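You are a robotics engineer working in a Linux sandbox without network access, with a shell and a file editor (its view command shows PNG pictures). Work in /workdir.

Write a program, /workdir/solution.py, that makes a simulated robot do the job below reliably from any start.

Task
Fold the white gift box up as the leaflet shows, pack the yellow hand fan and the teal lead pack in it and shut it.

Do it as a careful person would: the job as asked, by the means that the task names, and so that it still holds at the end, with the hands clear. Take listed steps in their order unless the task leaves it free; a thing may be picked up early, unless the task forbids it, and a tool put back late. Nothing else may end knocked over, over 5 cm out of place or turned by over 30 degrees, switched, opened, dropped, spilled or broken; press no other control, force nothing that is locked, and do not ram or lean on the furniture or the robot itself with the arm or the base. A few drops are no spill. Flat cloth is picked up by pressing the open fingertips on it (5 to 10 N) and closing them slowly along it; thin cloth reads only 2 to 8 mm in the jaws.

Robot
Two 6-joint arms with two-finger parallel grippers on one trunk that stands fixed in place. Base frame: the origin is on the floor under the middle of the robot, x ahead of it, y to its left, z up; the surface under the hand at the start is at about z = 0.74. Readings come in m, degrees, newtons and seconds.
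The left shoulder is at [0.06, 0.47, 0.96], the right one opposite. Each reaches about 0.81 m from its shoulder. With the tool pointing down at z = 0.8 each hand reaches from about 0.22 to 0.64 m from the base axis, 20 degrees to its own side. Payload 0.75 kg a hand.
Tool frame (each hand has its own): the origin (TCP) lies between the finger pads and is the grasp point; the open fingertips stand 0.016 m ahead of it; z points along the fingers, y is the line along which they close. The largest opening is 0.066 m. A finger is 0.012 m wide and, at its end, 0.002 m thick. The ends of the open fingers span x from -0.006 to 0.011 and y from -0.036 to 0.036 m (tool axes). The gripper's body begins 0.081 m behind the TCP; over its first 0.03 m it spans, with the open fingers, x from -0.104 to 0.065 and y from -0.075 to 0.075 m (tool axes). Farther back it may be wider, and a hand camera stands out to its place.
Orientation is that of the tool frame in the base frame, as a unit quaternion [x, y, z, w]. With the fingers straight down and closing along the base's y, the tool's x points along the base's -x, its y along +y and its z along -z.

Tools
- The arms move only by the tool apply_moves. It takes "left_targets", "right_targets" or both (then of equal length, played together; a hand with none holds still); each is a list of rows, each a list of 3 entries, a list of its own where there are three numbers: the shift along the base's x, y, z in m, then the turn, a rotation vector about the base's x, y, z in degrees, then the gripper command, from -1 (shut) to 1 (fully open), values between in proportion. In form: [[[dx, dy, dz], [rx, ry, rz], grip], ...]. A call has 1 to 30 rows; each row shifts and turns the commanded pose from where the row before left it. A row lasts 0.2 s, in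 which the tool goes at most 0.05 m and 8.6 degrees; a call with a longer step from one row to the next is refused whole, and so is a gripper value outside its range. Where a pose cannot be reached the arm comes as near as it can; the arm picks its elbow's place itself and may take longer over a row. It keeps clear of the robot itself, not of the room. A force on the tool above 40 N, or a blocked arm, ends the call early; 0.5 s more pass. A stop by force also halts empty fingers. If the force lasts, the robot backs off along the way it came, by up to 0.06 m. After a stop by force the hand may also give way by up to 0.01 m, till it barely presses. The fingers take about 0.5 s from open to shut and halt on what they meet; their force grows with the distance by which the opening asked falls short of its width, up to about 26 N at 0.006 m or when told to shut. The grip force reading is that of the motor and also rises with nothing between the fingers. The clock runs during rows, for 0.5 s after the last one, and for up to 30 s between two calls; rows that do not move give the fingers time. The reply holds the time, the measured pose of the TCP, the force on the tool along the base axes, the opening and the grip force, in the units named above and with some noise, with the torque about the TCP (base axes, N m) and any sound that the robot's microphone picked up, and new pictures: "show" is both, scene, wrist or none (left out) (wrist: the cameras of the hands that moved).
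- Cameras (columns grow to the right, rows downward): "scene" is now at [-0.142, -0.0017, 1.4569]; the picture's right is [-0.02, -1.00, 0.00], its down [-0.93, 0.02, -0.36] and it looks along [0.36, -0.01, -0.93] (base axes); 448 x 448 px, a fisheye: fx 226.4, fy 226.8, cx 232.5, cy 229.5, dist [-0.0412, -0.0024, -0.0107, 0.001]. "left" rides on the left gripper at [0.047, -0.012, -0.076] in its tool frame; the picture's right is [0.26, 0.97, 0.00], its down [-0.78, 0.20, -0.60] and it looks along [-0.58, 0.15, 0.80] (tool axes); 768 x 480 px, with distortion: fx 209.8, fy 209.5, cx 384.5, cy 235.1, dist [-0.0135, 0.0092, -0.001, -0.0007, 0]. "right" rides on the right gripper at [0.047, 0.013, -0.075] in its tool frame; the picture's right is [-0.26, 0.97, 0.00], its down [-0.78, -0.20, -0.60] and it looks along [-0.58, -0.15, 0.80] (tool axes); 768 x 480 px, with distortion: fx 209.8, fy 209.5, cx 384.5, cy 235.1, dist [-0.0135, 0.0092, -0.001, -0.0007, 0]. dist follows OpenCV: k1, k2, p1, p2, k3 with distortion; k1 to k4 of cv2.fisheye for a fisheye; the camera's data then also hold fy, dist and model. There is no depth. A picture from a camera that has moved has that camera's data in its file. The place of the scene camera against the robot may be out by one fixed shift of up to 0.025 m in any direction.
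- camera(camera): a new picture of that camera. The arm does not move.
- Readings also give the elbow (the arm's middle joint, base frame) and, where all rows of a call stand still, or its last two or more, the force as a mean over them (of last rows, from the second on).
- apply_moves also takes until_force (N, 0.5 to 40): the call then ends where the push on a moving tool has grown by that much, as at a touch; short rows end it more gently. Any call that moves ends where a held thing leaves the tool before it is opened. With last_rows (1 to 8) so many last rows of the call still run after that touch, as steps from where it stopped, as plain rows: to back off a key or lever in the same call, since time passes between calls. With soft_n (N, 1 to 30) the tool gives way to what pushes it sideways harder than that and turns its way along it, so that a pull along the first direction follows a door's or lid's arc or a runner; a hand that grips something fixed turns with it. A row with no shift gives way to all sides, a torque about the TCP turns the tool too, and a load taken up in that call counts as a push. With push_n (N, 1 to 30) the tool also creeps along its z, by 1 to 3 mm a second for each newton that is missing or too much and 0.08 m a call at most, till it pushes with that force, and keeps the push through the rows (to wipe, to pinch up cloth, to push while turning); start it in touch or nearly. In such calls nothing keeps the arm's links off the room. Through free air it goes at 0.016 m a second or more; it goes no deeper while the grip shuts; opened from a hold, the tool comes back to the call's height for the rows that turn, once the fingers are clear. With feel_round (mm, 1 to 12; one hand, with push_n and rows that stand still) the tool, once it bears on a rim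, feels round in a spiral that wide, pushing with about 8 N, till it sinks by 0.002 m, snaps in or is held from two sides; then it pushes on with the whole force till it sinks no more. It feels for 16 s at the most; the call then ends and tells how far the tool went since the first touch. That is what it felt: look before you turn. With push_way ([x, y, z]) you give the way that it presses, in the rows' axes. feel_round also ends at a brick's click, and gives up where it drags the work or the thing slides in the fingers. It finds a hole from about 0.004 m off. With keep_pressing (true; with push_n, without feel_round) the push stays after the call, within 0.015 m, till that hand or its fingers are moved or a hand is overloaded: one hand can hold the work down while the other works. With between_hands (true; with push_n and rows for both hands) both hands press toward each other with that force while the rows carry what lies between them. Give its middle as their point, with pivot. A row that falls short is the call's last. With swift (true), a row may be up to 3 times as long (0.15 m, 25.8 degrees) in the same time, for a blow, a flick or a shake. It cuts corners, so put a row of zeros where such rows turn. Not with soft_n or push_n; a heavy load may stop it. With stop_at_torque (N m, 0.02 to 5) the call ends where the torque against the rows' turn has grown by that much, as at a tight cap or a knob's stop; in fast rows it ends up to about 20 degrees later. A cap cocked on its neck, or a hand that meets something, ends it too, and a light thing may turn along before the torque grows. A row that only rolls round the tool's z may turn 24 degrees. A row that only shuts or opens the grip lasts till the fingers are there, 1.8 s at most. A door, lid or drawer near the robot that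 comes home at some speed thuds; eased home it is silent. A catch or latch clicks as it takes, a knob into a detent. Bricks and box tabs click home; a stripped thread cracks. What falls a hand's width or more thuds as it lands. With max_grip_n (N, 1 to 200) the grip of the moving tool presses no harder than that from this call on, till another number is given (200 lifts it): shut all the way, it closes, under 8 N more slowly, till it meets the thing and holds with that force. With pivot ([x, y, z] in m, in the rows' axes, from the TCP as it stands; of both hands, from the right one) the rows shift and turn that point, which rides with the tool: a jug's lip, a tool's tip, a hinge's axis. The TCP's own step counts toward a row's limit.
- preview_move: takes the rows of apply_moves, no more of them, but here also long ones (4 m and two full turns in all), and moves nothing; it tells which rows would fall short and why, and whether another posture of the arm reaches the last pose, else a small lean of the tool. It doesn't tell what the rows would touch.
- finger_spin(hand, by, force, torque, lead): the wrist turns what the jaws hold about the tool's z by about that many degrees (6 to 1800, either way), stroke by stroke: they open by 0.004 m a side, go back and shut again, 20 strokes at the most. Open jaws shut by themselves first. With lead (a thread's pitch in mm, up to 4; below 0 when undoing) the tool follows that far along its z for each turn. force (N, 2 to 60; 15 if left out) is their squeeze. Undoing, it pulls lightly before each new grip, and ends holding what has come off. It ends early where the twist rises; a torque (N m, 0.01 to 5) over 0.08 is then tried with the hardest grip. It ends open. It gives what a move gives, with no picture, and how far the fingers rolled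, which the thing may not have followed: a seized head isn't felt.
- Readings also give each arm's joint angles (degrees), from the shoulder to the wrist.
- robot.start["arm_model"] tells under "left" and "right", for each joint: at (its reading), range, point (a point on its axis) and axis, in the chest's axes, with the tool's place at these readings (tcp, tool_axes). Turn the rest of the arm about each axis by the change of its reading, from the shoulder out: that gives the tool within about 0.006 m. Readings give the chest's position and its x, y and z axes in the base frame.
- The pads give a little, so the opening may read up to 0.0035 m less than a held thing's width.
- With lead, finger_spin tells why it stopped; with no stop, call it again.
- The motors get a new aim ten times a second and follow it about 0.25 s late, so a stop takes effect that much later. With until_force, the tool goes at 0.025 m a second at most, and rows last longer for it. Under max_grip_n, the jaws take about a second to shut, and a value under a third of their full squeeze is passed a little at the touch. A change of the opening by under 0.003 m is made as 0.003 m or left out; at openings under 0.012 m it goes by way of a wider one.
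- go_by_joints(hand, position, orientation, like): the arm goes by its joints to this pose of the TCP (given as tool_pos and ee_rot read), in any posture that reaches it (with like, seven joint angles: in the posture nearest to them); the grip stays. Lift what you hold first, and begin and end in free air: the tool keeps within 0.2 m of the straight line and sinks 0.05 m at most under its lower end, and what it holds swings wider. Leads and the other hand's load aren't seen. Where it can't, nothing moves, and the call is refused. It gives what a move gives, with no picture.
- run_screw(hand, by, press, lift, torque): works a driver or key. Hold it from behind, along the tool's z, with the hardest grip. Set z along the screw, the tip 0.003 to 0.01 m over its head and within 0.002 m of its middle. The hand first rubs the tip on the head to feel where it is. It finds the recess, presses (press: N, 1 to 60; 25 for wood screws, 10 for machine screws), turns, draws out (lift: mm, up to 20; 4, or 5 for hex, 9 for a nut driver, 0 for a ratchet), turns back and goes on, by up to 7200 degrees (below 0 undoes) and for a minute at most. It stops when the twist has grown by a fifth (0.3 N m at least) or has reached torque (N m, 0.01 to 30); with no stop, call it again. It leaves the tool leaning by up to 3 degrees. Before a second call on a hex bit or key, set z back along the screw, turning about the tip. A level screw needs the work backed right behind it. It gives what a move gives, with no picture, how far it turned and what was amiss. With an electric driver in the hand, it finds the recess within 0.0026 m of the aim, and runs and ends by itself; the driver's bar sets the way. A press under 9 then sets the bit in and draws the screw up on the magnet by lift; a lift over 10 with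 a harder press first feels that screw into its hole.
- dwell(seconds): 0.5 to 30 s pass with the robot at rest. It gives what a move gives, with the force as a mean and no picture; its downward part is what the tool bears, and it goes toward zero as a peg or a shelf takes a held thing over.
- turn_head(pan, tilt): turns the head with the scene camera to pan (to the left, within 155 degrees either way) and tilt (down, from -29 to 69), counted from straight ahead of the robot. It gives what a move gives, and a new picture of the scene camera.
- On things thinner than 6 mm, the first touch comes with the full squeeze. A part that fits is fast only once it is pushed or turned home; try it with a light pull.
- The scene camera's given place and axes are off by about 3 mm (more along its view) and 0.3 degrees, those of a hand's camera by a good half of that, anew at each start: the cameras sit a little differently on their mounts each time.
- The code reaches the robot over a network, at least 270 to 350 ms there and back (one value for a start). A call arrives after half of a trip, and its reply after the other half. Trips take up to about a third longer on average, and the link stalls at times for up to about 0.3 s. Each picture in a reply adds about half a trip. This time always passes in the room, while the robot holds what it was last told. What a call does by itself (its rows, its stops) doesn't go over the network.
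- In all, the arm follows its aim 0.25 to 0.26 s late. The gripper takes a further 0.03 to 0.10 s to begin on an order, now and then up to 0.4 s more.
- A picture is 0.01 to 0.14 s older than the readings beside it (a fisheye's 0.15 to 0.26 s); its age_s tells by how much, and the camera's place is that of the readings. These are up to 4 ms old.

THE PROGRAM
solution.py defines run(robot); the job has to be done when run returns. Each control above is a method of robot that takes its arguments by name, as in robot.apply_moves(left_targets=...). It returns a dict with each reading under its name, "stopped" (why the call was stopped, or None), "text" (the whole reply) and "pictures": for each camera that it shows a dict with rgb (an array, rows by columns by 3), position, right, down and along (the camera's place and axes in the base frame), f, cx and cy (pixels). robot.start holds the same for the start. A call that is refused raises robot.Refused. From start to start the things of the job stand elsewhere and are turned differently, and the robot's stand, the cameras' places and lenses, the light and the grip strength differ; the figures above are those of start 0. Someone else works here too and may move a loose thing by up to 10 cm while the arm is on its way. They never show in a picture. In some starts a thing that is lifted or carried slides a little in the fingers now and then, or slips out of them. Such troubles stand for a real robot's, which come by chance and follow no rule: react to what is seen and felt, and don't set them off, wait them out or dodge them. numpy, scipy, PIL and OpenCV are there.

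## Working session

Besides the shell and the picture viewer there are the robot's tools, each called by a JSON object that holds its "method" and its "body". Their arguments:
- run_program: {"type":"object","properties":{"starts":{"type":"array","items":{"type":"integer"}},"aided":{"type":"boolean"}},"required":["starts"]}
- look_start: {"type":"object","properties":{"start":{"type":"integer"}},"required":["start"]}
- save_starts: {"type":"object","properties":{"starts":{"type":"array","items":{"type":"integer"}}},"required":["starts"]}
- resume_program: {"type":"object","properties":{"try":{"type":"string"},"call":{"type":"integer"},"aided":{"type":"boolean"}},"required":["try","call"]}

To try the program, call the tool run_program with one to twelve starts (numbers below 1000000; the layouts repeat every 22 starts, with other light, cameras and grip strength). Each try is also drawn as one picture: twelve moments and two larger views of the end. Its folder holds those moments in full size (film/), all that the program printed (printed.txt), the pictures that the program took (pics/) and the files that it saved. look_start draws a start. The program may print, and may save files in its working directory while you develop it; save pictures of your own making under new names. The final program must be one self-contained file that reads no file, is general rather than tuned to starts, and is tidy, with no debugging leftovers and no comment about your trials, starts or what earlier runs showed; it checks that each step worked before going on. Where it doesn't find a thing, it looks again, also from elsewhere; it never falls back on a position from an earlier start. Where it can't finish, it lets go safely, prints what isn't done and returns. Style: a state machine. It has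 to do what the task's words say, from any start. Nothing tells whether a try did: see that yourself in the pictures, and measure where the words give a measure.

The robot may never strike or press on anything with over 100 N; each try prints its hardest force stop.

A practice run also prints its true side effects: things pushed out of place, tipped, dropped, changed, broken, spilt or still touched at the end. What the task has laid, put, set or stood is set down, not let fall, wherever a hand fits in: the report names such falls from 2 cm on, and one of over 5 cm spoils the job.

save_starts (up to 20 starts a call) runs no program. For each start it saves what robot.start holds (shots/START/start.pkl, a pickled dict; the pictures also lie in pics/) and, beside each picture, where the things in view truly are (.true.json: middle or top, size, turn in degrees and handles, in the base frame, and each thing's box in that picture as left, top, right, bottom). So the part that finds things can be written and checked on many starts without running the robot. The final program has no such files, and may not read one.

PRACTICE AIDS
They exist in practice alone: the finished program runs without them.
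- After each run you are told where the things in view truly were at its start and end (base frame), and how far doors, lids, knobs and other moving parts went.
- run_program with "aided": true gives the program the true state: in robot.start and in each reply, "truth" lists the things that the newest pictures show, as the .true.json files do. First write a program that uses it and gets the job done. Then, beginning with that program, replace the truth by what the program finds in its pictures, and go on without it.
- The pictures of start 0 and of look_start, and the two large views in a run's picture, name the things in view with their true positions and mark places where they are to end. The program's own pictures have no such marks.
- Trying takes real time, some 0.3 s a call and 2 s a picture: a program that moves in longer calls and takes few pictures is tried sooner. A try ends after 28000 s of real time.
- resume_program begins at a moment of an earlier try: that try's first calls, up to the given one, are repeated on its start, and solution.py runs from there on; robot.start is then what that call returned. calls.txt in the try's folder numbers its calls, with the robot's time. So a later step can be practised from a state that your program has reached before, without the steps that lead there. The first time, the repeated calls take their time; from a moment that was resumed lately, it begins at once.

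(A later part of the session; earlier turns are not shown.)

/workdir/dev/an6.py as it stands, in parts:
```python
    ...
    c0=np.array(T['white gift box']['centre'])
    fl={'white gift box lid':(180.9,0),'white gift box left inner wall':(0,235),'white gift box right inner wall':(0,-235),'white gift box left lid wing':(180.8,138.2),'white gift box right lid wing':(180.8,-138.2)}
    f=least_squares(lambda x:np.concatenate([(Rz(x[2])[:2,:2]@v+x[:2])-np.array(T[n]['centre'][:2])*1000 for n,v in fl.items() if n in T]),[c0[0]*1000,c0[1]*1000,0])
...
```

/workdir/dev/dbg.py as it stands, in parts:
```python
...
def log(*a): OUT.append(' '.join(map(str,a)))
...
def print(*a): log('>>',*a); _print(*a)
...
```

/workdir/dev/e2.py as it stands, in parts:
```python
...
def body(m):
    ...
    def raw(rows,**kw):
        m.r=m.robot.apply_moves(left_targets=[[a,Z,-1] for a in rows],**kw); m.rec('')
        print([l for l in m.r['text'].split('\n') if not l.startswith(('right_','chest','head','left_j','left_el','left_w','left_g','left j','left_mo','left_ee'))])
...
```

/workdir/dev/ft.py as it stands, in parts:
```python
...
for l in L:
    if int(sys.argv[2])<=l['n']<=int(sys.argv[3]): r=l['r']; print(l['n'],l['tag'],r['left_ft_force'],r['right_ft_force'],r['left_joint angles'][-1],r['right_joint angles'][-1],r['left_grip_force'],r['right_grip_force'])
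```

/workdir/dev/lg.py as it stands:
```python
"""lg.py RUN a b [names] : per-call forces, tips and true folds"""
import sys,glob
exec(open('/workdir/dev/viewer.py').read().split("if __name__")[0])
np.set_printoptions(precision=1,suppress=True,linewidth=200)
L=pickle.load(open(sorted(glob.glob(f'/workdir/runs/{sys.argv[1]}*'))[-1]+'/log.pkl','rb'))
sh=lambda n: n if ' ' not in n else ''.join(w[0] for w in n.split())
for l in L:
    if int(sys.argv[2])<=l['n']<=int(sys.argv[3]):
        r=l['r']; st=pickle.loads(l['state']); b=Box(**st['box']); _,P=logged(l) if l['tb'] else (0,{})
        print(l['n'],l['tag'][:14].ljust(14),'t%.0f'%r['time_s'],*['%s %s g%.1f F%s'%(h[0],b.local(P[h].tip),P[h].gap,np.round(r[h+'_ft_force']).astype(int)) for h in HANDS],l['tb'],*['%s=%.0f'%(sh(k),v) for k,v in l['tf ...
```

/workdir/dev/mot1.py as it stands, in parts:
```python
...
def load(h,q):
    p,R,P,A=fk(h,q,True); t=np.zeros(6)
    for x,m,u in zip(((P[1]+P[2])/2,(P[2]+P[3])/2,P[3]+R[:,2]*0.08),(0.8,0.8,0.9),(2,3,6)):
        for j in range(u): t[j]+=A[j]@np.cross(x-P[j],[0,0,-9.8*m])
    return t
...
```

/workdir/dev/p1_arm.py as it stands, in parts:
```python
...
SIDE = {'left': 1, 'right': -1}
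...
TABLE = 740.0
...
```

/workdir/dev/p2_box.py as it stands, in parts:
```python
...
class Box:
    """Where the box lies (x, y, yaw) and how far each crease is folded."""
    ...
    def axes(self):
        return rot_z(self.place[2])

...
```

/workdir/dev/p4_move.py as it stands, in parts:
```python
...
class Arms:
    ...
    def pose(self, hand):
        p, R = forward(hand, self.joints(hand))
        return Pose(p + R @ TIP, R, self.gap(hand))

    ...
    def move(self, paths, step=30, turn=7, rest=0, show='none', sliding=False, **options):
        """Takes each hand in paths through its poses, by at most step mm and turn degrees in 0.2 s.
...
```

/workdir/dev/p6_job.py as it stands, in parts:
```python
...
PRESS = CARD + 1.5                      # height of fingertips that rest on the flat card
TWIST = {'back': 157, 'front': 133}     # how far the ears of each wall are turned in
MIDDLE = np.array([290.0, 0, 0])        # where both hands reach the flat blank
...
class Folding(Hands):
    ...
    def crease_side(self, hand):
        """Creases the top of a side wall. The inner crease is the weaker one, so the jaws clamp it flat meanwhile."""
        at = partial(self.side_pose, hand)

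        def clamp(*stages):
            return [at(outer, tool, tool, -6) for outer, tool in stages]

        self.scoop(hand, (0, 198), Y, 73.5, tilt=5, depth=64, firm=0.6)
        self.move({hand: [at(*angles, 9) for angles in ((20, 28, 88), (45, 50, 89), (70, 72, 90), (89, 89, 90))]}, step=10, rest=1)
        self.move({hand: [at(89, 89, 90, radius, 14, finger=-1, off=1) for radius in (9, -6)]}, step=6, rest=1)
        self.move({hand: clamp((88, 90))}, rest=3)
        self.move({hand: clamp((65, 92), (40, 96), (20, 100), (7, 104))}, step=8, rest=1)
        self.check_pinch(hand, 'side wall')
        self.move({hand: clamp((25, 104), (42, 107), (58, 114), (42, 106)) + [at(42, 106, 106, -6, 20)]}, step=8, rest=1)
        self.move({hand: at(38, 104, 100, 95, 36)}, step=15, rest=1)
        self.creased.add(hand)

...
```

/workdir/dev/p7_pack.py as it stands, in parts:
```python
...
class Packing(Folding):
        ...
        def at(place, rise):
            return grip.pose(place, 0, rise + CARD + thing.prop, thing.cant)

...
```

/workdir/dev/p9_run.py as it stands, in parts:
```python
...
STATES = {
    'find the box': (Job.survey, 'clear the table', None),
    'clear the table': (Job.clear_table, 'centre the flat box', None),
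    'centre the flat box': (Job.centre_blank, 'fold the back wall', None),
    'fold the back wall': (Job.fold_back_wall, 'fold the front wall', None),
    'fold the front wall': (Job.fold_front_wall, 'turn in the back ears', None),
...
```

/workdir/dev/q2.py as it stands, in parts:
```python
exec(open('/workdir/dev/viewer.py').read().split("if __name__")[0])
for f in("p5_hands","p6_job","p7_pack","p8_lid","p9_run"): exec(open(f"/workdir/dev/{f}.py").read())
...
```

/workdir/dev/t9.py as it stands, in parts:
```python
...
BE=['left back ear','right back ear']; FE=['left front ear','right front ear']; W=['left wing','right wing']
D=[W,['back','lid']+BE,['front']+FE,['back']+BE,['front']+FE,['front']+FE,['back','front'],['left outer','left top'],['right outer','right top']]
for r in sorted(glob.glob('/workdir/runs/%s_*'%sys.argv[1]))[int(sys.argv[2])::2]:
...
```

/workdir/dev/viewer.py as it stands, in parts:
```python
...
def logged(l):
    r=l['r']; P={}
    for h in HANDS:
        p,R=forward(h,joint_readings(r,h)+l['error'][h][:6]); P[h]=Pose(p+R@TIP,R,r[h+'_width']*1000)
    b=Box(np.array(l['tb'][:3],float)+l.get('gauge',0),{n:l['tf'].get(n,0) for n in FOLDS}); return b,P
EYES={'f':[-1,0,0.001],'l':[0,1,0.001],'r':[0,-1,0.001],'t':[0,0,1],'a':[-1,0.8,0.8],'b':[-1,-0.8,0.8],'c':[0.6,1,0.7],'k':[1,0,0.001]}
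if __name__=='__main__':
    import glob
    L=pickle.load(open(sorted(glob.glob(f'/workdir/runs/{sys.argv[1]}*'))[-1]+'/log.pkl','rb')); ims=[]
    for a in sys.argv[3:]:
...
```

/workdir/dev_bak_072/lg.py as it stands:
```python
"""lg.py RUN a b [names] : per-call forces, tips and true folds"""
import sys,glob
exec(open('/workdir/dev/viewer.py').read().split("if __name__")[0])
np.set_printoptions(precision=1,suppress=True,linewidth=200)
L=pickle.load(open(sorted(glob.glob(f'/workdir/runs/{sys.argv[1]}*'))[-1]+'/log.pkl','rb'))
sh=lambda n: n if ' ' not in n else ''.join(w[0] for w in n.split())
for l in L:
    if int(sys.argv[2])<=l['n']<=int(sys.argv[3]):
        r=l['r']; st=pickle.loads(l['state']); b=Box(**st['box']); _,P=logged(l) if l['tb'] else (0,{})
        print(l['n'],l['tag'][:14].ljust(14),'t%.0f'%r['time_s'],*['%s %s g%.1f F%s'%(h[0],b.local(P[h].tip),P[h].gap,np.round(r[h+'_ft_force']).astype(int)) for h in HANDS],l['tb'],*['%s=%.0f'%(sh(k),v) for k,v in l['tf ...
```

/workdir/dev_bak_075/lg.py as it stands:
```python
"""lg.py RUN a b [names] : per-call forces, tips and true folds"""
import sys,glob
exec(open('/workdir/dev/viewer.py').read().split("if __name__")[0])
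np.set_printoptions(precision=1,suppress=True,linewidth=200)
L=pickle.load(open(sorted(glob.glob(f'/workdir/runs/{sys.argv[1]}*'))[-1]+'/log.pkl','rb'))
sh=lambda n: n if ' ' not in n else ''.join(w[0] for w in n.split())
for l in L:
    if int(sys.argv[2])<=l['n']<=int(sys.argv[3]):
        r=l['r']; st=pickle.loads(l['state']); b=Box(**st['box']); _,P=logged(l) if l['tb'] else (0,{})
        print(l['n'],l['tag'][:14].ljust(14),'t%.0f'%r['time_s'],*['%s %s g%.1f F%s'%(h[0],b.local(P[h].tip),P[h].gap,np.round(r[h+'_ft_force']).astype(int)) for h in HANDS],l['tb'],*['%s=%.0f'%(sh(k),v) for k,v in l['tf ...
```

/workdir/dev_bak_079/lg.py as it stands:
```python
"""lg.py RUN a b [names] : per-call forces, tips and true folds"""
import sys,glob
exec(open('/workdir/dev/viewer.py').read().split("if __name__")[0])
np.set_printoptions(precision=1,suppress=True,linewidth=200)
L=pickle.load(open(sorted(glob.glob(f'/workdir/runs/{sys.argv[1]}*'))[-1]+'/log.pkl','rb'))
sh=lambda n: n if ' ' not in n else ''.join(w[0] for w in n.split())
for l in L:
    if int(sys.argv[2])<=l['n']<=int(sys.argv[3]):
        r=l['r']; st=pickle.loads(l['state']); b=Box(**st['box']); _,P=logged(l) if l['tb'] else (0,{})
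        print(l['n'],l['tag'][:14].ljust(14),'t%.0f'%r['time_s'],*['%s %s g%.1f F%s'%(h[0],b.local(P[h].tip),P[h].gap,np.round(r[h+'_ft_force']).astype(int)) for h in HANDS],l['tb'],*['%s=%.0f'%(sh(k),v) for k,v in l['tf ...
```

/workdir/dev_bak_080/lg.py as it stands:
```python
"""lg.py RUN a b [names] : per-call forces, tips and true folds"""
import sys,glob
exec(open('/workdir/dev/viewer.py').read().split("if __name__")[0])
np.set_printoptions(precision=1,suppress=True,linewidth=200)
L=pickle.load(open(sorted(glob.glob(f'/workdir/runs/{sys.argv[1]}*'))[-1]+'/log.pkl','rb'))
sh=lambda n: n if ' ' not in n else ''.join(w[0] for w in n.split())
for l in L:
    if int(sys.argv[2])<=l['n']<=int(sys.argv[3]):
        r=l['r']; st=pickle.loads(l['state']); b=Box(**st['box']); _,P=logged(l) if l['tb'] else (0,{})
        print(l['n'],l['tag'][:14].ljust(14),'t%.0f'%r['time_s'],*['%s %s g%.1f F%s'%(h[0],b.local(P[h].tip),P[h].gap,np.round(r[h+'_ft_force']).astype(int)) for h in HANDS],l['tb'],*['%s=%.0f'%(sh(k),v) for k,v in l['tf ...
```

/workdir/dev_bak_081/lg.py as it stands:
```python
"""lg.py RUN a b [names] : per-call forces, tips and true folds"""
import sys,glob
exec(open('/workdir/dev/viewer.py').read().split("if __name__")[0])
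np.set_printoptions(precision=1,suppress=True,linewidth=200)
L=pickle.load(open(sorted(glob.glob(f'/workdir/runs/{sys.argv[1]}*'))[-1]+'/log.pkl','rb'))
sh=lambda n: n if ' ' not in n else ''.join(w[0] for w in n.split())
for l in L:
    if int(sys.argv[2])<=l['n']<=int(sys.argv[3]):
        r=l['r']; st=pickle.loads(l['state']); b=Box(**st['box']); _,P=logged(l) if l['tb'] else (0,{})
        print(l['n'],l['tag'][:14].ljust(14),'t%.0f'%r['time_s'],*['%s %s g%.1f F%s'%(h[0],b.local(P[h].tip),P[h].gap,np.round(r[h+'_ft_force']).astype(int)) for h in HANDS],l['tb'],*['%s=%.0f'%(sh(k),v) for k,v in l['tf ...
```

```bash
cd /workdir && awk '$2>425 && $2<612 {printf "%s:%s%s ", $1,$2,($4=="apply_moves"?"":substr($4,1,3))}' runs/082_start85/calls.txt; echo; sed -n '/== fold the left side/,$p' runs/083_start85/dbg.txt | cut -c1-200; python3 dev/lg.py 083_start85 208 235 | cut -c1-22 | tr '\n' ' '
```

```text
182:426.3 183:430.1 184:432.2 185:433.8 186:438.0 187:441.8 188:444.8 189:448.0 190:451.0 191:454.0 192:457.7 193:459.1 194:459.4cam 195:461.8 196:463.2 197:466.3 198:468.5 199:470.1 200:472.9 201:474.7 202:476.3 203:478.4 204:479.5go_ 205:480.5go_ 206:481.5 207:483.6 208:484.9 209:486.2 210:487.7 211:490.5 212:491.5 213:493.1 214:495.5 215:497.4 216:499.4 217:501.4 218:503.6 219:503.9cam 220:504.4cam 221:509.7 222:511.1 223:513.4 224:513.7cam 225:517.1 226:519.2 227:521.6 228:524.6 229:526.4 230:530.3 231:532.3 232:533.9 233:538.2 234:542.0 235:544.4 236:547.6 237:550.6 238:553.5 239:555.3 240:556.9 241:558.7 242:560.7 243:562.1 244:563.6 245:564.7go_ 246:565.7go_ 247:566.7 248:568.3 249:570.9 250:573.5 251:575.3 252:576.4 253:579.2 254:581.8 255:583.6 256:584.6 257:587.4 258:590.0 259:591.9 260:592.9 261:595.5 262:598.1 263:599.9 264:600.9go_ 265:601.9go_ 266:603.4 267:605.2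 268:609.2 269:609.5cam 270:610.0cam 271:610.5cam 
== fold the left side 158 t367
#159 travel<hold | lid=-86
#160 hold<pin r e[-2  2 -3] | 
  insp(159+7772* 159+7773) 161 t377 [390.  -8.   5.] err [-1.1  0.3 -0.5] front=89/89 back=73/75 lid=-85/-86 lfe=92/85 lbe=86/80 lw=88/90 rfe=87/88 rbe=82/80 rw=82/80
#163 scoop<crease_sid l e[-4 -1 -1] | 
#164 scoop<crease_sid l e[-2  0 -4] | li=42 lo=3 lt=17
#165 scoop<crease_sid l e[ 1  1 -1] | li=70 lo=0 lt=10
  !! 166 stopped in row 2 (right hand): the force on the tool passed its limit at 40 N (the readings are from after the stop); the commanded pose is now the measured one []
#169 scoop<crease_sid l e[ 1 -3  3] w0.7 | back=74 box=(394,-7,5.0,0) li=73 lo=3
#170 crease_sid<fold_side l e[-1  3 -3] w0.7 | lbe=88 lfe=89 li=6 lo=85 lt=0
#171 crease_sid<fold_side l e[ 1  1 -2] | lbe=85 li=25 lo=76 lt=3
#172 crease_sid<fold_side l e[ 1  2 -2] w1.4 | lbe=88 li=5 lo=84 lt=6
#173 crease_sid<fold_side l e[-1 -3  2] w1.4 | box=(392,-5,6.0,0) lbe=81 lfe=85 li=3 lo=6 lt=95
#174 crease_sid<fold_side l e[1 1 0] | li=16 lo=31 lt=50
#175 crease_sid<fold_side l e[ 1  2 -1] | 
#176 roll_side<fold_side l e[-1  4 -1] | 
#177 roll_side<fold_side l e[-1  5 -3] | li=31 lo=46 lt=57
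#178 let_go<square_bac r e[-3  0  0] | 
  look(138) 181 t425 [387.  -9.   6.] err [-2.4 -0.  -0.6] front=88/88 back=71/74 lid=-83/-86 lfe=92/85 lbe=84/81 lw=90/90 rfe=88/88 rbe=82/80 rw=82/80
#183 pinch_ears<square_bac r e[ 0 -1 -2] w0.7 | lo=44
#184 square_bac<roll_side r e[ 0  0 -1] w0.7 | back=91 lbe=88 rbe=85
#185 square_bac<roll_side r e[-1 -1 -1] w0.7 | lo=42 rbe=87
#186 roll_side<fold_side l e[ 1  4 -4] | lfe=89 li=26 lo=84 lt=49
#187 roll_side<fold_side l e[3 2 0] | li=29 lt=56
#188 roll_side<fold_side l e[1 3 1] | li=47
#189 roll_side<fold_side l e[-1  1 -1] | li=60 lo=88 lt=67
#190 roll_side<fold_side l e[ 0 -1  0] | li=79 lt=70
#191 roll_side<fold_side l e[ 0 -1 -1] | lbe=90 li=91 lt=74
#192 roll_side<fold_side l e[-1 -2 -1] | li=98 lo=90 lt=76
#193 seat_side<fold_side l e[ 0 -2 -1] | 
#194 seat_side<fold_side l e[ 0 -2 -1] w5.8 | li=108 lt=72
#195 seat_side<fold_side l e[-1 -2 -1] w5.8 | 
#196 ease_back_<seat_side r e[-2  0 -1] w0.7 | 
  !! 197 None ['heard: click, click']
#197 seat_side<fold_side l e[-3 -2  6] w6.1 | li=91 lt=89
#198 seat_side<fold_side l e[ 0  1 -1] | box=(391,-3,5.0,1)
#199 seat_side<fold_side l e[ 0  2 -3] | 
#200 fold_side r e[-1  1  0] | rbe=81
  insp(225+17260* 225+17257) 203 t466 [388.  -6.   5.] err [-1.3  0.8 -0.4] lid=-85/-86 lw=89/90 rfe=87/88 rbe=79/81 rw=78/80
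== fold the right side 203 t466
#205 hold<pin l e[-2  1 -1] | 
  insp(122+8587* 123+8585) 206 t475 [387.  -7.   5.] err [-2.1 -0.1 -0.2] lid=-85/-85 lw=91/90 rfe=86/88 rbe=80/81 rw=78/80
#208 scoop<crease_sid r e[-3 -2 -1] | 
#209 scoop<crease_sid r e[-4 -1 -1] | ri=42 ro=4 rt=17
#210 scoop<crease_sid r e[ 0  3 -1] | ri=66 ro=2 rt=10
#211 scoop<crease_sid r e[0 0 1] w0.7 | ri=69 rt=14
#212 crease_sid<fold_side r e[-2  4 -4] w0.7 | back=88 rbe=89 ri=6 ro=85 rt=0
#213 crease_sid<fold_side r e[2 4 2] | ri=26 ro=74 rt=5
#214 crease_sid<fold_side r e[2 3 3] w1.1 | ri=5 ro=84 rt=1
#215 crease_sid<fold_side r e[0 0 0] w1.1 | rbe=81 ri=29 ro=5 rt=72
#216 crease_sid<fold_side r e[0 2 1] | ri=24 ro=34 rt=39
#217 crease_sid<fold_side r e[0 3 0] | ri=27 rt=36
#218 roll_side<fold_side r e[-2  2 -1] | ro=28
#219 roll_side<fold_side r e[-3  0 -1] | rbe=85 ri=40 ro=50 rt=47
#220 roll_side<fold_side r e[-2  1 -1] | rbe=89 ri=30 ro=88 rt=36
#221 roll_side<fold_side r e[-2  0  1] | ri=35 rt=43
#222 roll_side<fold_side r e[-2 -1  0] | rfe=90 ri=44 ro=90 rt=53
#223 roll_side<fold_side r e[-2 -1  1] | ri=55 rt=64
#224 roll_side<fold_side r e[-1 -1  1] | ri=66 rt=80
#225 roll_side<fold_side r e[-2  0  2] | ri=73 rt=90
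#226 roll_side<fold_side r e[-2 -1  3] | ri=77
#227 seat_side<fold_side r e[-3 -2  2] | ri=84 rt=86
#228 seat_side<fold_side r e[-3 -1  2] w5.8 | ri=107 rt=73
  !! 229 None ['heard: click, click']
#229 seat_side<fold_side r e[-4  0  6] w6.1 | ri=90 rt=90
#230 seat_side<fold_side r e[-3  3  0] | 
#231 seat_side<fold_side r e[-1  2 -1] | 
#232 fold_side l e[-1  0 -1] | 
  insp(203+15581* 204+15580) 235 t543 [386.  -7.   4.] err [-1.1  0.3 -0. ] lid=-86/-85 lw=99/89 rw=88/80
>> Done: the box is folded, packed and shut.
208 scoop<crease_s t48 209 scoop<crease_s t48 210 scoop<crease_s t48 211 scoop<crease_s t48 212 crease_sid<fol t49 213 crease_sid<fol t49 214 crease_sid<fol t49 215 crease_sid<fol t50 216 crease_sid<fol t50 217 crease_sid<fol t50 218 roll_side<fold t50 219 roll_side<fold t51 220 roll_side<fold t51 221 roll_side<fold t51 222 roll_side<fold t51 223 roll_side<fold t52 224 roll_side<fold t52 225 roll_side<fold t52 226 roll_side<fold t52 227 seat_side<fold t52 228 seat_side<fold t53 229 seat_side<fold t53 230 seat_side<fold t53 231 seat_side<fold t53 232 fold_side      t53 233 travel<confirm t54 234 verify<confirm t54 235 verify<confirm t54 
```

```bash
cd /workdir && cat > dev/q4.py <<'E'
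import sys,glob
exec(open('/workdir/dev/viewer.py').read().split("if __name__")[0])
np.set_printoptions(precision=1,suppress=True,linewidth=200)
rows=[]
for d in sorted(sum((glob.glob(f'/workdir/runs/{a}_*') for a in sys.argv[1:]),[])):
    try: L=pickle.load(open(d+'/log.pkl','rb'))
    except Exception: continue
    idx=[i for i,l in enumerate(L) if l['tag'].startswith('crease_sid<fold') and l['control']=='apply_moves']
    grp=[]
    for i in idx:
        if grp and i-grp[-1][-1]==1: grp[-1].append(i)
        else: grp.append([i])
    for g in grp:
        if len(g)!=6: continue
        h='left' if 'left_targets' in str(L[g[0]].get('a','')) else None
        h='left' if L[g[0]]['tf'].get('left outer',0)>60 and L[g[0]]['tf'].get('left inner',0)<60 else 'right'
        out=[]
        for k in (1,2,3):
            l=L[g[k]]; st=pickle.loads(l['state']); b=Box(**st['box']); _,P=logged(l)
            e=(P[h].tip-l['goal'][h]['tip'])@b.axes*[1,SIDE[h],1]
            out+=[e[1],e[2],P[h].gap]+[l['tf'][h+' '+n] for n in('outer','top','inner')]
        out+=[L[g[5]]['tf'][h+' '+n] for n in('outer','top','inner')]
        rows.append((d.split('/')[-1].replace('_start','_'),h[0],np.array(out)))
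pickle.dump(rows,open('/tmp/q4.pkl','wb'))
rows.sort(key=lambda r:r[2][16])
print(len(rows))
for r in rows[:14]+rows[len(rows)//2-3:len(rows)//2+3]+rows[-8:]:
    v=r[2]; print(r[0],r[1],'slide ey%4.1f ez%4.1f | clamp ey%4.1f ez%4.1f w%.1f o%3.0f t%3.0f i%3.0f | down ey%4.1f ez%4.1f w%.1f o%3.0f t%3.0f i%3.0f | rest o%3.0f t%3.0f i%3.0f'%(v[0],v[1],*v[6:]))
A=np.array([r[2] for r in rows]); print('corr top with clamp ez',np.corrcoef(A[:,7],A[:,16])[0,1],'ez mean/sd',A[:,7].mean(),A[:,7].std())
for h in 'lr':
    B=np.array([r[2] for r in rows if r[1]==h]); print(h,'top pct',np.percentile(B[:,16],[0,5,25,50,75,95,100]),'ez',B[:,7].mean(),B[:,7].std())
E
python3 dev/q4.py 072 075 079 080 081 083
```

```text
64
081_72 l slide ey-1.3 ez 3.8 | clamp ey 1.1 ez 4.3 w1.0 o 88 t -4 i  5 | down ey 2.0 ez 0.6 w1.0 o  4 t 71 i 30 | rest o 36 t 35 i 28
083_85 r slide ey 4.3 ez 1.4 | clamp ey 3.9 ez 2.5 w1.1 o 84 t  1 i  5 | down ey 0.3 ez 0.3 w1.1 o  5 t 72 i 29 | rest o 34 t 36 i 27
081_76 r slide ey 0.5 ez 0.2 | clamp ey 1.8 ez-0.1 w1.4 o 86 t  0 i  6 | down ey 0.1 ez 2.2 w1.9 o  8 t 75 i 27 | rest o 34 t 38 i 26
080_58 r slide ey 1.0 ez-1.1 | clamp ey 1.5 ez-0.9 w1.4 o 85 t  2 i  6 | down ey-1.2 ez-0.1 w2.0 o  6 t 76 i 28 | rest o 34 t 38 i 25
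080_62 r slide ey 1.6 ez 0.4 | clamp ey 0.4 ez 0.9 w1.2 o 84 t  3 i  6 | down ey-4.4 ez 2.3 w1.7 o  7 t 78 i 23 | rest o 32 t 40 i 23
081_78 l slide ey 1.1 ez-0.3 | clamp ey 2.9 ez-0.1 w1.2 o 84 t  4 i  4 | down ey-2.4 ez 3.5 w1.4 o  9 t 81 i 17 | rest o 32 t 41 i 21
079_46 l slide ey-1.4 ez 0.1 | clamp ey 0.7 ez 0.5 w1.1 o 86 t  1 i  5 | down ey-2.1 ez 0.9 w1.4 o  7 t 81 i 19 | rest o 31 t 41 i 24
079_52 r slide ey 0.7 ez 2.1 | clamp ey 1.5 ez 1.4 w1.2 o 85 t  1 i  6 | down ey-1.7 ez 2.5 w1.4 o  7 t 81 i 19 | rest o 33 t 41 i 24
081_71 l slide ey-0.6 ez 1.1 | clamp ey 2.5 ez 0.7 w1.2 o 85 t  2 i  5 | down ey-1.1 ez 1.5 w1.6 o  7 t 82 i 18 | rest o 31 t 42 i 23
080_61 r slide ey-0.1 ez 0.7 | clamp ey 0.7 ez 2.1 w1.3 o 86 t  1 i  5 | down ey-0.9 ez 1.3 w1.4 o  6 t 83 i 18 | rest o 32 t 43 i 23
079_53 r slide ey 2.2 ez-0.2 | clamp ey 3.1 ez 0.9 w1.2 o 84 t  2 i  6 | down ey-1.6 ez 1.2 w1.3 o  7 t 84 i 15 | rest o 32 t 43 i 21
079_48 l slide ey-0.4 ez-1.9 | clamp ey-0.5 ez 0.8 w1.3 o 88 t -1 i  5 | down ey 0.3 ez-0.4 w1.4 o  5 t 84 i 17 | rest o 30 t 43 i 24
080_62 l slide ey 0.7 ez-1.5 | clamp ey 0.9 ez 0.0 w1.2 o 87 t -0 i  5 | down ey 0.6 ez-1.9 w1.4 o  6 t 85 i 16 | rest o 29 t 43 i 24
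081_73 l slide ey-0.6 ez 0.2 | clamp ey-0.5 ez 1.3 w1.3 o 88 t -0 i  4 | down ey 0.2 ez 1.1 w1.3 o  6 t 85 i 15 | rest o 30 t 44 i 22
079_50 l slide ey-0.4 ez 1.6 | clamp ey 1.3 ez 0.9 w1.0 o 88 t  0 i  3 | down ey 1.0 ez 0.2 w1.0 o  6 t 93 i  7 | rest o 30 t 48 i 21
079_51 l slide ey 0.3 ez-0.9 | clamp ey 1.2 ez-0.6 w1.5 o 85 t  3 i  6 | down ey-3.6 ez 1.7 w1.4 o  7 t 93 i  5 | rest o 31 t 48 i 19
081_68 l slide ey 0.8 ez-1.2 | clamp ey 2.2 ez-1.1 w1.7 o 85 t  3 i  7 | down ey-2.4 ez 0.8 w1.3 o  6 t 94 i  6 | rest o 30 t 48 i 21
079_45 l slide ey 0.6 ez-0.9 | clamp ey 2.0 ez-0.4 w1.2 o 85 t  4 i  5 | down ey-2.1 ez 0.1 w1.2 o  7 t 94 i  5 | rest o 30 t 48 i 20
081_75 r slide ey-0.4 ez-1.6 | clamp ey 1.5 ez-0.7 w1.3 o 84 t  3 i  6 | down ey-3.8 ez-0.2 w1.3 o  6 t 94 i  5 | rest o 30 t 48 i 19
081_72 r slide ey 2.3 ez-1.0 | clamp ey 3.3 ez-0.1 w1.4 o 84 t  2 i  7 | down ey-1.4 ez 0.6 w1.2 o  6 t 94 i  5 | rest o 30 t 49 i 21
079_48 r slide ey 1.6 ez-1.1 | clamp ey 1.5 ez-0.5 w1.3 o 85 t  5 i  6 | down ey-3.6 ez 1.0 w1.3 o  5 t100 i  0 | rest o 30 t 52 i 16
080_64 l slide ey 0.3 ez-1.6 | clamp ey 1.0 ez-1.9 w1.3 o 87 t  1 i  6 | down ey-0.1 ez 0.0 w1.3 o  5 t100 i  0 | rest o 30 t 52 i 19
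080_61 l slide ey 1.5 ez-1.4 | clamp ey 1.7 ez-0.3 w1.4 o 85 t  4 i  5 | down ey-3.4 ez 0.3 w1.4 o  5 t100 i -0 | rest o 29 t 52 i 17
080_65 l slide ey 1.5 ez-1.8 | clamp ey 0.8 ez-0.2 w1.3 o 87 t  2 i  6 | down ey-0.6 ez-0.4 w1.3 o  4 t100 i  1 | rest o 28 t 52 i 17
081_70 l slide ey-0.7 ez-0.0 | clamp ey-0.1 ez-0.2 w1.4 o 88 t  0 i  6 | down ey 0.1 ez-0.2 w1.3 o  5 t100 i  0 | rest o 29 t 52 i 17
080_63 r slide ey-0.9 ez-2.0 | clamp ey-0.7 ez-2.7 w1.4 o 88 t -0 i  7 | down ey-1.0 ez-2.0 w1.4 o  4 t100 i  0 | rest o 29 t 52 i 18
079_49 r slide ey-0.8 ez-1.7 | clamp ey-0.6 ez-1.6 w1.3 o 87 t  1 i  7 | down ey-2.1 ez-0.8 w1.3 o  4 t101 i -0 | rest o 31 t 52 i 19
079_47 l slide ey-1.0 ez-0.3 | clamp ey 0.6 ez-0.4 w1.5 o 88 t  0 i  6 | down ey-0.4 ez-2.4 w1.5 o  4 t103 i -1 | rest o 28 t 53 i 19
corr top with clamp ez -0.6090979243561977 ez mean/sd -0.2190158686569923 1.5091819768004782
l top pct [ 71.   81.   87.4  92.7  96.4 100.2 102.7] ez -0.4399375818269563 1.684579581214103
r top pct [ 72.1  75.1  85.3  94.1  96.7 100.  100.7] ez 0.01615885826587263 1.2546111878688673
```

```bash
cd /workdir && cat > dev/q5.py <<'E'
import sys,glob
exec(open('/workdir/dev/viewer.py').read().split("if __name__")[0])
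np.set_printoptions(precision=1,suppress=True,linewidth=200)
rows=[]
for d in sorted(sum((glob.glob(f'/workdir/runs/{a}_*') for a in sys.argv[1:]),[])):
    try: L=pickle.load(open(d+'/log.pkl','rb'))
    except Exception: continue
    idx=[i for i,l in enumerate(L) if l['tag'].startswith('crease_sid<fold') and l['control']=='apply_moves']
    grp=[]
    for i in idx:
        if grp and i-grp[-1][-1]==1: grp[-1].append(i)
        else: grp.append([i])
    for g in grp:
        if len(g)!=6: continue
        h='left' if L[g[0]]['tf'].get('left outer',0)>60 and L[g[0]]['tf'].get('left inner',0)<60 else 'right'
        sc=[i for i in range(g[0]-9,g[0]) if L[i]['tag'].startswith('scoop<') and L[i]['control']=='apply_moves' and L[i]['goal'][h]['force'][2]<-1.9]
        l=L[sc[-1]]; _,P=logged(l); p=P[h]; touch=(p.tip+p.axes[:,1]*SIDE[h]*33)[2]-TABLE
        out=[touch]
        for k in (0,1,2,3):
            l=L[g[k]]; st=pickle.loads(l['state']); b=Box(**st['box']); _,P=logged(l)
            e=(P[h].tip-l['goal'][h]['tip'])@b.axes*[1,SIDE[h],1]
            out+=[e[1],e[2],P[h].gap,l['tf'][h+' top'],l['tf'][h+' inner']]
        out+=[l['r'][h+'_grip_force']]
        rows.append((d.split('/')[-1].replace('_start','_'),h[0],np.array(out)))
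rows.sort(key=lambda r:r[2][12]-r[2][0])
for r in rows:
    v=r[2]; print(r[0],r[1],'sh %4.1f | touch %4.1f up %4.1f slide %4.1f clamp %4.1f w%.1f | down ey%4.1f ez%4.1f w%.1f t%3.0f i%3.0f F%.0f'%(v[12]-v[0],v[0],v[2],v[7],v[12],v[13],*v[16:]))
E
python3 dev/q5.py 072 075 079 080 081 083
```

```text
079_44 l sh -4.6 | touch  0.9 up -1.3 slide -4.0 clamp -3.8 w1.3 | down ey 0.3 ez 1.2 w1.1 t 92 i  7 F27
081_77 l sh -3.2 | touch  0.5 up -2.0 slide -2.9 clamp -2.7 w1.3 | down ey-1.1 ez-0.1 w1.1 t 94 i  6 F33
079_49 l sh -3.1 | touch -0.5 up -2.7 slide -0.4 clamp -3.6 w1.3 | down ey-0.8 ez 0.1 w1.1 t 92 i  7 F34
081_76 l sh -2.5 | touch  1.1 up -2.1 slide -1.2 clamp -1.4 w1.4 | down ey-0.7 ez-0.0 w1.4 t 92 i 10 F23
079_54 l sh -2.4 | touch -0.1 up -2.7 slide -2.3 clamp -2.5 w1.3 | down ey-0.6 ez-1.9 w1.2 t 96 i  6 F33
081_73 r sh -2.1 | touch  0.8 up -2.2 slide -1.7 clamp -1.4 w1.3 | down ey-2.5 ez 0.9 w1.3 t 98 i  2 F32
080_63 r sh -1.9 | touch -0.8 up -4.7 slide -2.0 clamp -2.7 w1.4 | down ey-1.0 ez-2.0 w1.4 t100 i  0 F27
079_53 l sh -1.8 | touch -0.3 up -2.4 slide -1.1 clamp -2.1 w1.3 | down ey-1.5 ez 0.4 w1.4 t 99 i  0 F31
081_74 l sh -1.7 | touch -1.0 up -3.3 slide -3.7 clamp -2.7 w1.2 | down ey-2.1 ez-1.1 w1.5 t100 i -0 F33
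079_48 r sh -1.6 | touch  1.2 up  0.2 slide -1.1 clamp -0.5 w1.3 | down ey-3.6 ez 1.0 w1.3 t100 i  0 F34
079_49 r sh -1.6 | touch  0.0 up -3.1 slide -1.7 clamp -1.6 w1.3 | down ey-2.1 ez-0.8 w1.3 t101 i -0 F33
080_64 l sh -1.6 | touch -0.3 up -1.8 slide -1.6 clamp -1.9 w1.3 | down ey-0.1 ez 0.0 w1.3 t100 i  0 F34
083_85 l sh -1.5 | touch -0.8 up -3.1 slide -2.2 clamp -2.3 w1.4 | down ey-3.4 ez 1.1 w1.4 t 95 i  3 F33
079_51 r sh -1.1 | touch  1.0 up -0.8 slide -0.3 clamp -0.1 w1.4 | down ey-1.8 ez 0.3 w1.4 t 97 i  3 F25
080_66 r sh -1.0 | touch -0.8 up -4.1 slide -3.0 clamp -1.8 w1.6 | down ey-0.5 ez-1.5 w1.6 t 98 i  3 F23
080_65 l sh -0.9 | touch  0.7 up -2.3 slide -1.8 clamp -0.2 w1.3 | down ey-0.6 ez-0.4 w1.3 t100 i  1 F33
080_67 r sh -0.7 | touch -1.0 up -3.5 slide -1.8 clamp -1.7 w1.4 | down ey-1.9 ez 0.6 w1.3 t 98 i  1 F33
079_50 r sh -0.7 | touch  0.2 up -4.1 slide -1.5 clamp -0.5 w1.4 | down ey-2.8 ez-0.3 w1.4 t100 i  2 F31
080_60 r sh -0.5 | touch -0.2 up -2.7 slide -0.6 clamp -0.8 w1.4 | down ey-1.8 ez-0.5 w1.4 t 96 i  4 F22
080_60 l sh -0.5 | touch -1.0 up -3.9 slide -1.9 clamp -1.4 w1.4 | down ey-3.5 ez 0.1 w1.4 t 95 i  5 F23
079_51 l sh -0.4 | touch -0.2 up -2.5 slide -0.9 clamp -0.6 w1.5 | down ey-3.6 ez 1.7 w1.4 t 93 i  5 F25
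081_70 l sh -0.4 | touch  0.3 up -2.5 slide -0.0 clamp -0.2 w1.4 | down ey 0.1 ez-0.2 w1.3 t100 i  0 F33
079_54 r sh -0.3 | touch -0.5 up -3.9 slide -1.5 clamp -0.9 w1.3 | down ey-0.9 ez 0.2 w1.3 t 96 i  3 F33
081_68 l sh -0.2 | touch -0.9 up -2.0 slide -1.2 clamp -1.1 w1.7 | down ey-2.4 ez 0.8 w1.3 t 94 i  6 F23
080_61 l sh  0.0 | touch -0.3 up -7.9 slide -1.4 clamp -0.3 w1.4 | down ey-3.4 ez 0.3 w1.4 t100 i -0 F33
079_47 r sh  0.1 | touch -0.4 up -3.3 slide -1.4 clamp -0.3 w1.5 | down ey 1.3 ez-0.3 w1.1 t 96 i  4 F33
080_56 l sh  0.1 | touch -0.7 up -1.5 slide -0.2 clamp -0.6 w1.5 | down ey-1.9 ez 0.7 w1.2 t 97 i  2 F33
081_71 r sh  0.1 | touch -0.4 up -1.8 slide -1.8 clamp -0.3 w1.2 | down ey-2.8 ez 0.8 w1.2 t 91 i  7 F33
080_58 l sh  0.2 | touch -1.2 up -2.8 slide -1.0 clamp -1.0 w1.6 | down ey-3.3 ez 1.9 w1.6 t 93 i  6 F21
081_68 r sh  0.3 | touch -1.1 up -4.0 slide -1.0 clamp -0.8 w1.7 | down ey-3.8 ez 0.3 w1.7 t 94 i  6 F23
079_47 l sh  0.3 | touch -0.8 up -3.1 slide -0.3 clamp -0.4 w1.5 | down ey-0.4 ez-2.4 w1.5 t103 i -1 F33
080_58 r sh  0.4 | touch -1.3 up -2.5 slide -1.1 clamp -0.9 w1.4 | down ey-1.2 ez-0.1 w2.0 t 76 i 28 F21
080_66 l sh  0.5 | touch -0.1 up -3.7 slide -0.6 clamp  0.4 w1.6 | down ey 1.6 ez-0.4 w1.2 t 92 i  7 F23
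081_78 r sh  0.7 | touch -0.1 up -2.5 slide  0.5 clamp  0.6 w1.2 | down ey-2.3 ez 1.4 w1.2 t 85 i 15 F32
081_72 r sh  0.8 | touch -0.9 up -3.4 slide -1.0 clamp -0.1 w1.4 | down ey-1.4 ez 0.6 w1.2 t 94 i  5 F33
080_64 r sh  0.9 | touch -1.1 up -3.8 slide -2.1 clamp -0.2 w1.3 | down ey-3.4 ez 0.3 w1.3 t 95 i  4 F34
081_73 l sh  0.9 | touch  0.4 up -2.2 slide  0.2 clamp  1.3 w1.3 | down ey 0.2 ez 1.1 w1.3 t 85 i 15 F33
080_61 r sh  0.9 | touch  1.2 up -2.4 slide  0.7 clamp  2.1 w1.3 | down ey-0.9 ez 1.3 w1.4 t 83 i 18 F33
079_45 r sh  1.0 | touch -1.3 up -3.0 slide -2.2 clamp -0.3 w1.2 | down ey-2.9 ez-0.5 w1.2 t 95 i  4 F33
079_55 r sh  1.0 | touch  0.6 up -1.2 slide  1.0 clamp  1.6 w1.3 | down ey-1.5 ez 2.5 w1.3 t 86 i 14 F33
080_56 r sh  1.1 | touch -0.1 up -2.9 slide -0.1 clamp  1.0 w1.2 | down ey-1.7 ez 1.0 w1.2 t 94 i  5 F33
081_75 r sh  1.1 | touch -1.8 up -3.5 slide -1.6 clamp -0.7 w1.3 | down ey-3.8 ez-0.2 w1.3 t 94 i  5 F29
080_67 l sh  1.1 | touch -1.0 up -3.8 slide -1.0 clamp  0.1 w1.4 | down ey-0.4 ez-0.9 w1.3 t 96 i  4 F33
081_70 r sh  1.2 | touch -0.1 up -1.5 slide  0.4 clamp  1.0 w1.3 | down ey-2.7 ez-0.3 w1.2 t 94 i  6 F33
080_63 l sh  1.2 | touch  0.1 up -1.0 slide  0.7 clamp  1.3 w1.4 | down ey-1.2 ez 1.0 w1.2 t 92 i  7 F27
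080_62 l sh  1.3 | touch -1.2 up -4.4 slide -1.5 clamp  0.0 w1.2 | down ey 0.6 ez-1.9 w1.4 t 85 i 16 F29
080_65 r sh  1.3 | touch  0.8 up -2.2 slide  1.0 clamp  2.1 w1.3 | down ey 0.0 ez 1.5 w1.3 t 86 i 14 F34
081_77 r sh  1.3 | touch  0.4 up -1.8 slide -0.9 clamp  1.7 w1.1 | down ey 0.6 ez-1.0 w1.1 t 88 i 14 F33
081_76 r sh  1.3 | touch -1.4 up -3.1 slide  0.2 clamp -0.1 w1.4 | down ey 0.1 ez 2.2 w1.9 t 75 i 27 F22
079_50 l sh  1.3 | touch -0.4 up -2.9 slide  1.6 clamp  0.9 w1.0 | down ey 1.0 ez 0.2 w1.0 t 93 i  7 F30
079_45 l sh  1.4 | touch -1.8 up -3.0 slide -0.9 clamp -0.4 w1.2 | down ey-2.1 ez 0.1 w1.2 t 94 i  5 F33
081_78 l sh  1.5 | touch -1.6 up -3.2 slide -0.3 clamp -0.1 w1.2 | down ey-2.4 ez 3.5 w1.4 t 81 i 17 F33
079_48 l sh  1.5 | touch -0.7 up -3.4 slide -1.9 clamp  0.8 w1.3 | down ey 0.3 ez-0.4 w1.4 t 84 i 17 F33
081_71 l sh  1.5 | touch -0.8 up -1.1 slide  1.1 clamp  0.7 w1.2 | down ey-1.1 ez 1.5 w1.6 t 82 i 18 F33
079_52 r sh  1.6 | touch -0.1 up -0.2 slide  2.1 clamp  1.4 w1.2 | down ey-1.7 ez 2.5 w1.4 t 81 i 19 F33
079_55 l sh  1.7 | touch  0.0 up  0.2 slide  0.1 clamp  1.7 w1.3 | down ey 0.2 ez 1.2 w1.3 t 87 i 14 F33
079_46 l sh  1.7 | touch -1.2 up -1.9 slide  0.1 clamp  0.5 w1.1 | down ey-2.1 ez 0.9 w1.4 t 81 i 19 F30
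080_62 r sh  1.8 | touch -0.9 up -1.5 slide  0.4 clamp  0.9 w1.2 | down ey-4.4 ez 2.3 w1.7 t 78 i 23 F29
081_75 l sh  1.9 | touch -0.6 up -1.2 slide  1.4 clamp  1.3 w1.3 | down ey-2.4 ez 1.3 w1.3 t 87 i 10 F29
079_46 r sh  2.1 | touch -1.8 up -2.0 slide  0.3 clamp  0.3 w1.4 | down ey-3.1 ez 0.3 w1.1 t 92 i  7 F29
079_53 r sh  2.6 | touch -1.7 up -4.4 slide -0.2 clamp  0.9 w1.2 | down ey-1.6 ez 1.2 w1.3 t 84 i 15 F31
079_52 l sh  2.8 | touch -1.6 up -2.8 slide  1.0 clamp  1.3 w1.2 | down ey-1.5 ez 0.7 w1.2 t 90 i  8 F34
083_85 r sh  3.4 | touch -1.0 up -4.3 slide  1.4 clamp  2.5 w1.1 | down ey 0.3 ez 0.3 w1.1 t 72 i 29 F33
081_72 l sh  4.0 | touch  0.3 up  0.4 slide  3.8 clamp  4.3 w1.0 | down ey 2.0 ez 0.6 w1.0 t 71 i 30 F33
```

```bash
cd /workdir && python3 - <<'E'
def sub(f,a,b):
    p='/workdir/dev/'+f; s=open(p).read(); assert s.count(a)==1,(f,a,s.count(a)); open(p,'w').write(s.replace(a,b))
sub('p6_job.py','''        self.move({hand: [at(89, 89, 90, radius, 14, finger=-1, off=1) for radius in (9, -6)]}, step=6, rest=1)
        self.move({hand: clamp((88, 90))}, rest=3)
''','''        self.move({hand: [at(89, 89, 90, radius, 14, finger=-1, off=1) for radius in (9, -BITE)]}, step=6, rest=1)
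        high = np.clip(self.pose(hand).tip[2] - self.goal[hand].tip[2], 0, 4)
        self.move({hand: at(88, 90, 90, -BITE - high)}, rest=3)
''')
sub('p6_job.py','''TWIST = {''','''BITE = 8.0                              # how far past the inner crease of a side wall the jaws clamp it
TWIST = {''')
E
cat > dev/b5.py <<'E'
def body(m):
    STATES['fold the right side']=(STATES['fold the right side'][0],None,None)
    plain=m.crease_side; k=round(m.tb[0]+m.tb[1])%2
    def crease(hand):
        global BITE
        BITE={'left':(8,12.5),'right':(10.5,8)}[hand][k]; log('  bite',BITE); plain(hand)
    m.crease_side=crease
E
./mr b5; python3 -c "
LAY=[(365,-142),(305,-15),(312,18),(331,29),(338,-105),(341,78),(259,34),(337,9),(296,-35),(299,-58),(323,2),(291,80),(318,58),(332,-47),(254,22),(297,-46),(283,-63),(281,18),(287,-13),(329,-56),(282,-70),(286,-5)]
print([(s,sum(LAY[s%22])%2) for s in (85,72,58,76,62,78,46,52,71,61)])"
```

```text
[(85, 1), (72, 1), (58, 0), (76, 1), (62, 0), (78, 0), (46, 0), (52, 1), (71, 1), (61, 1)]
```

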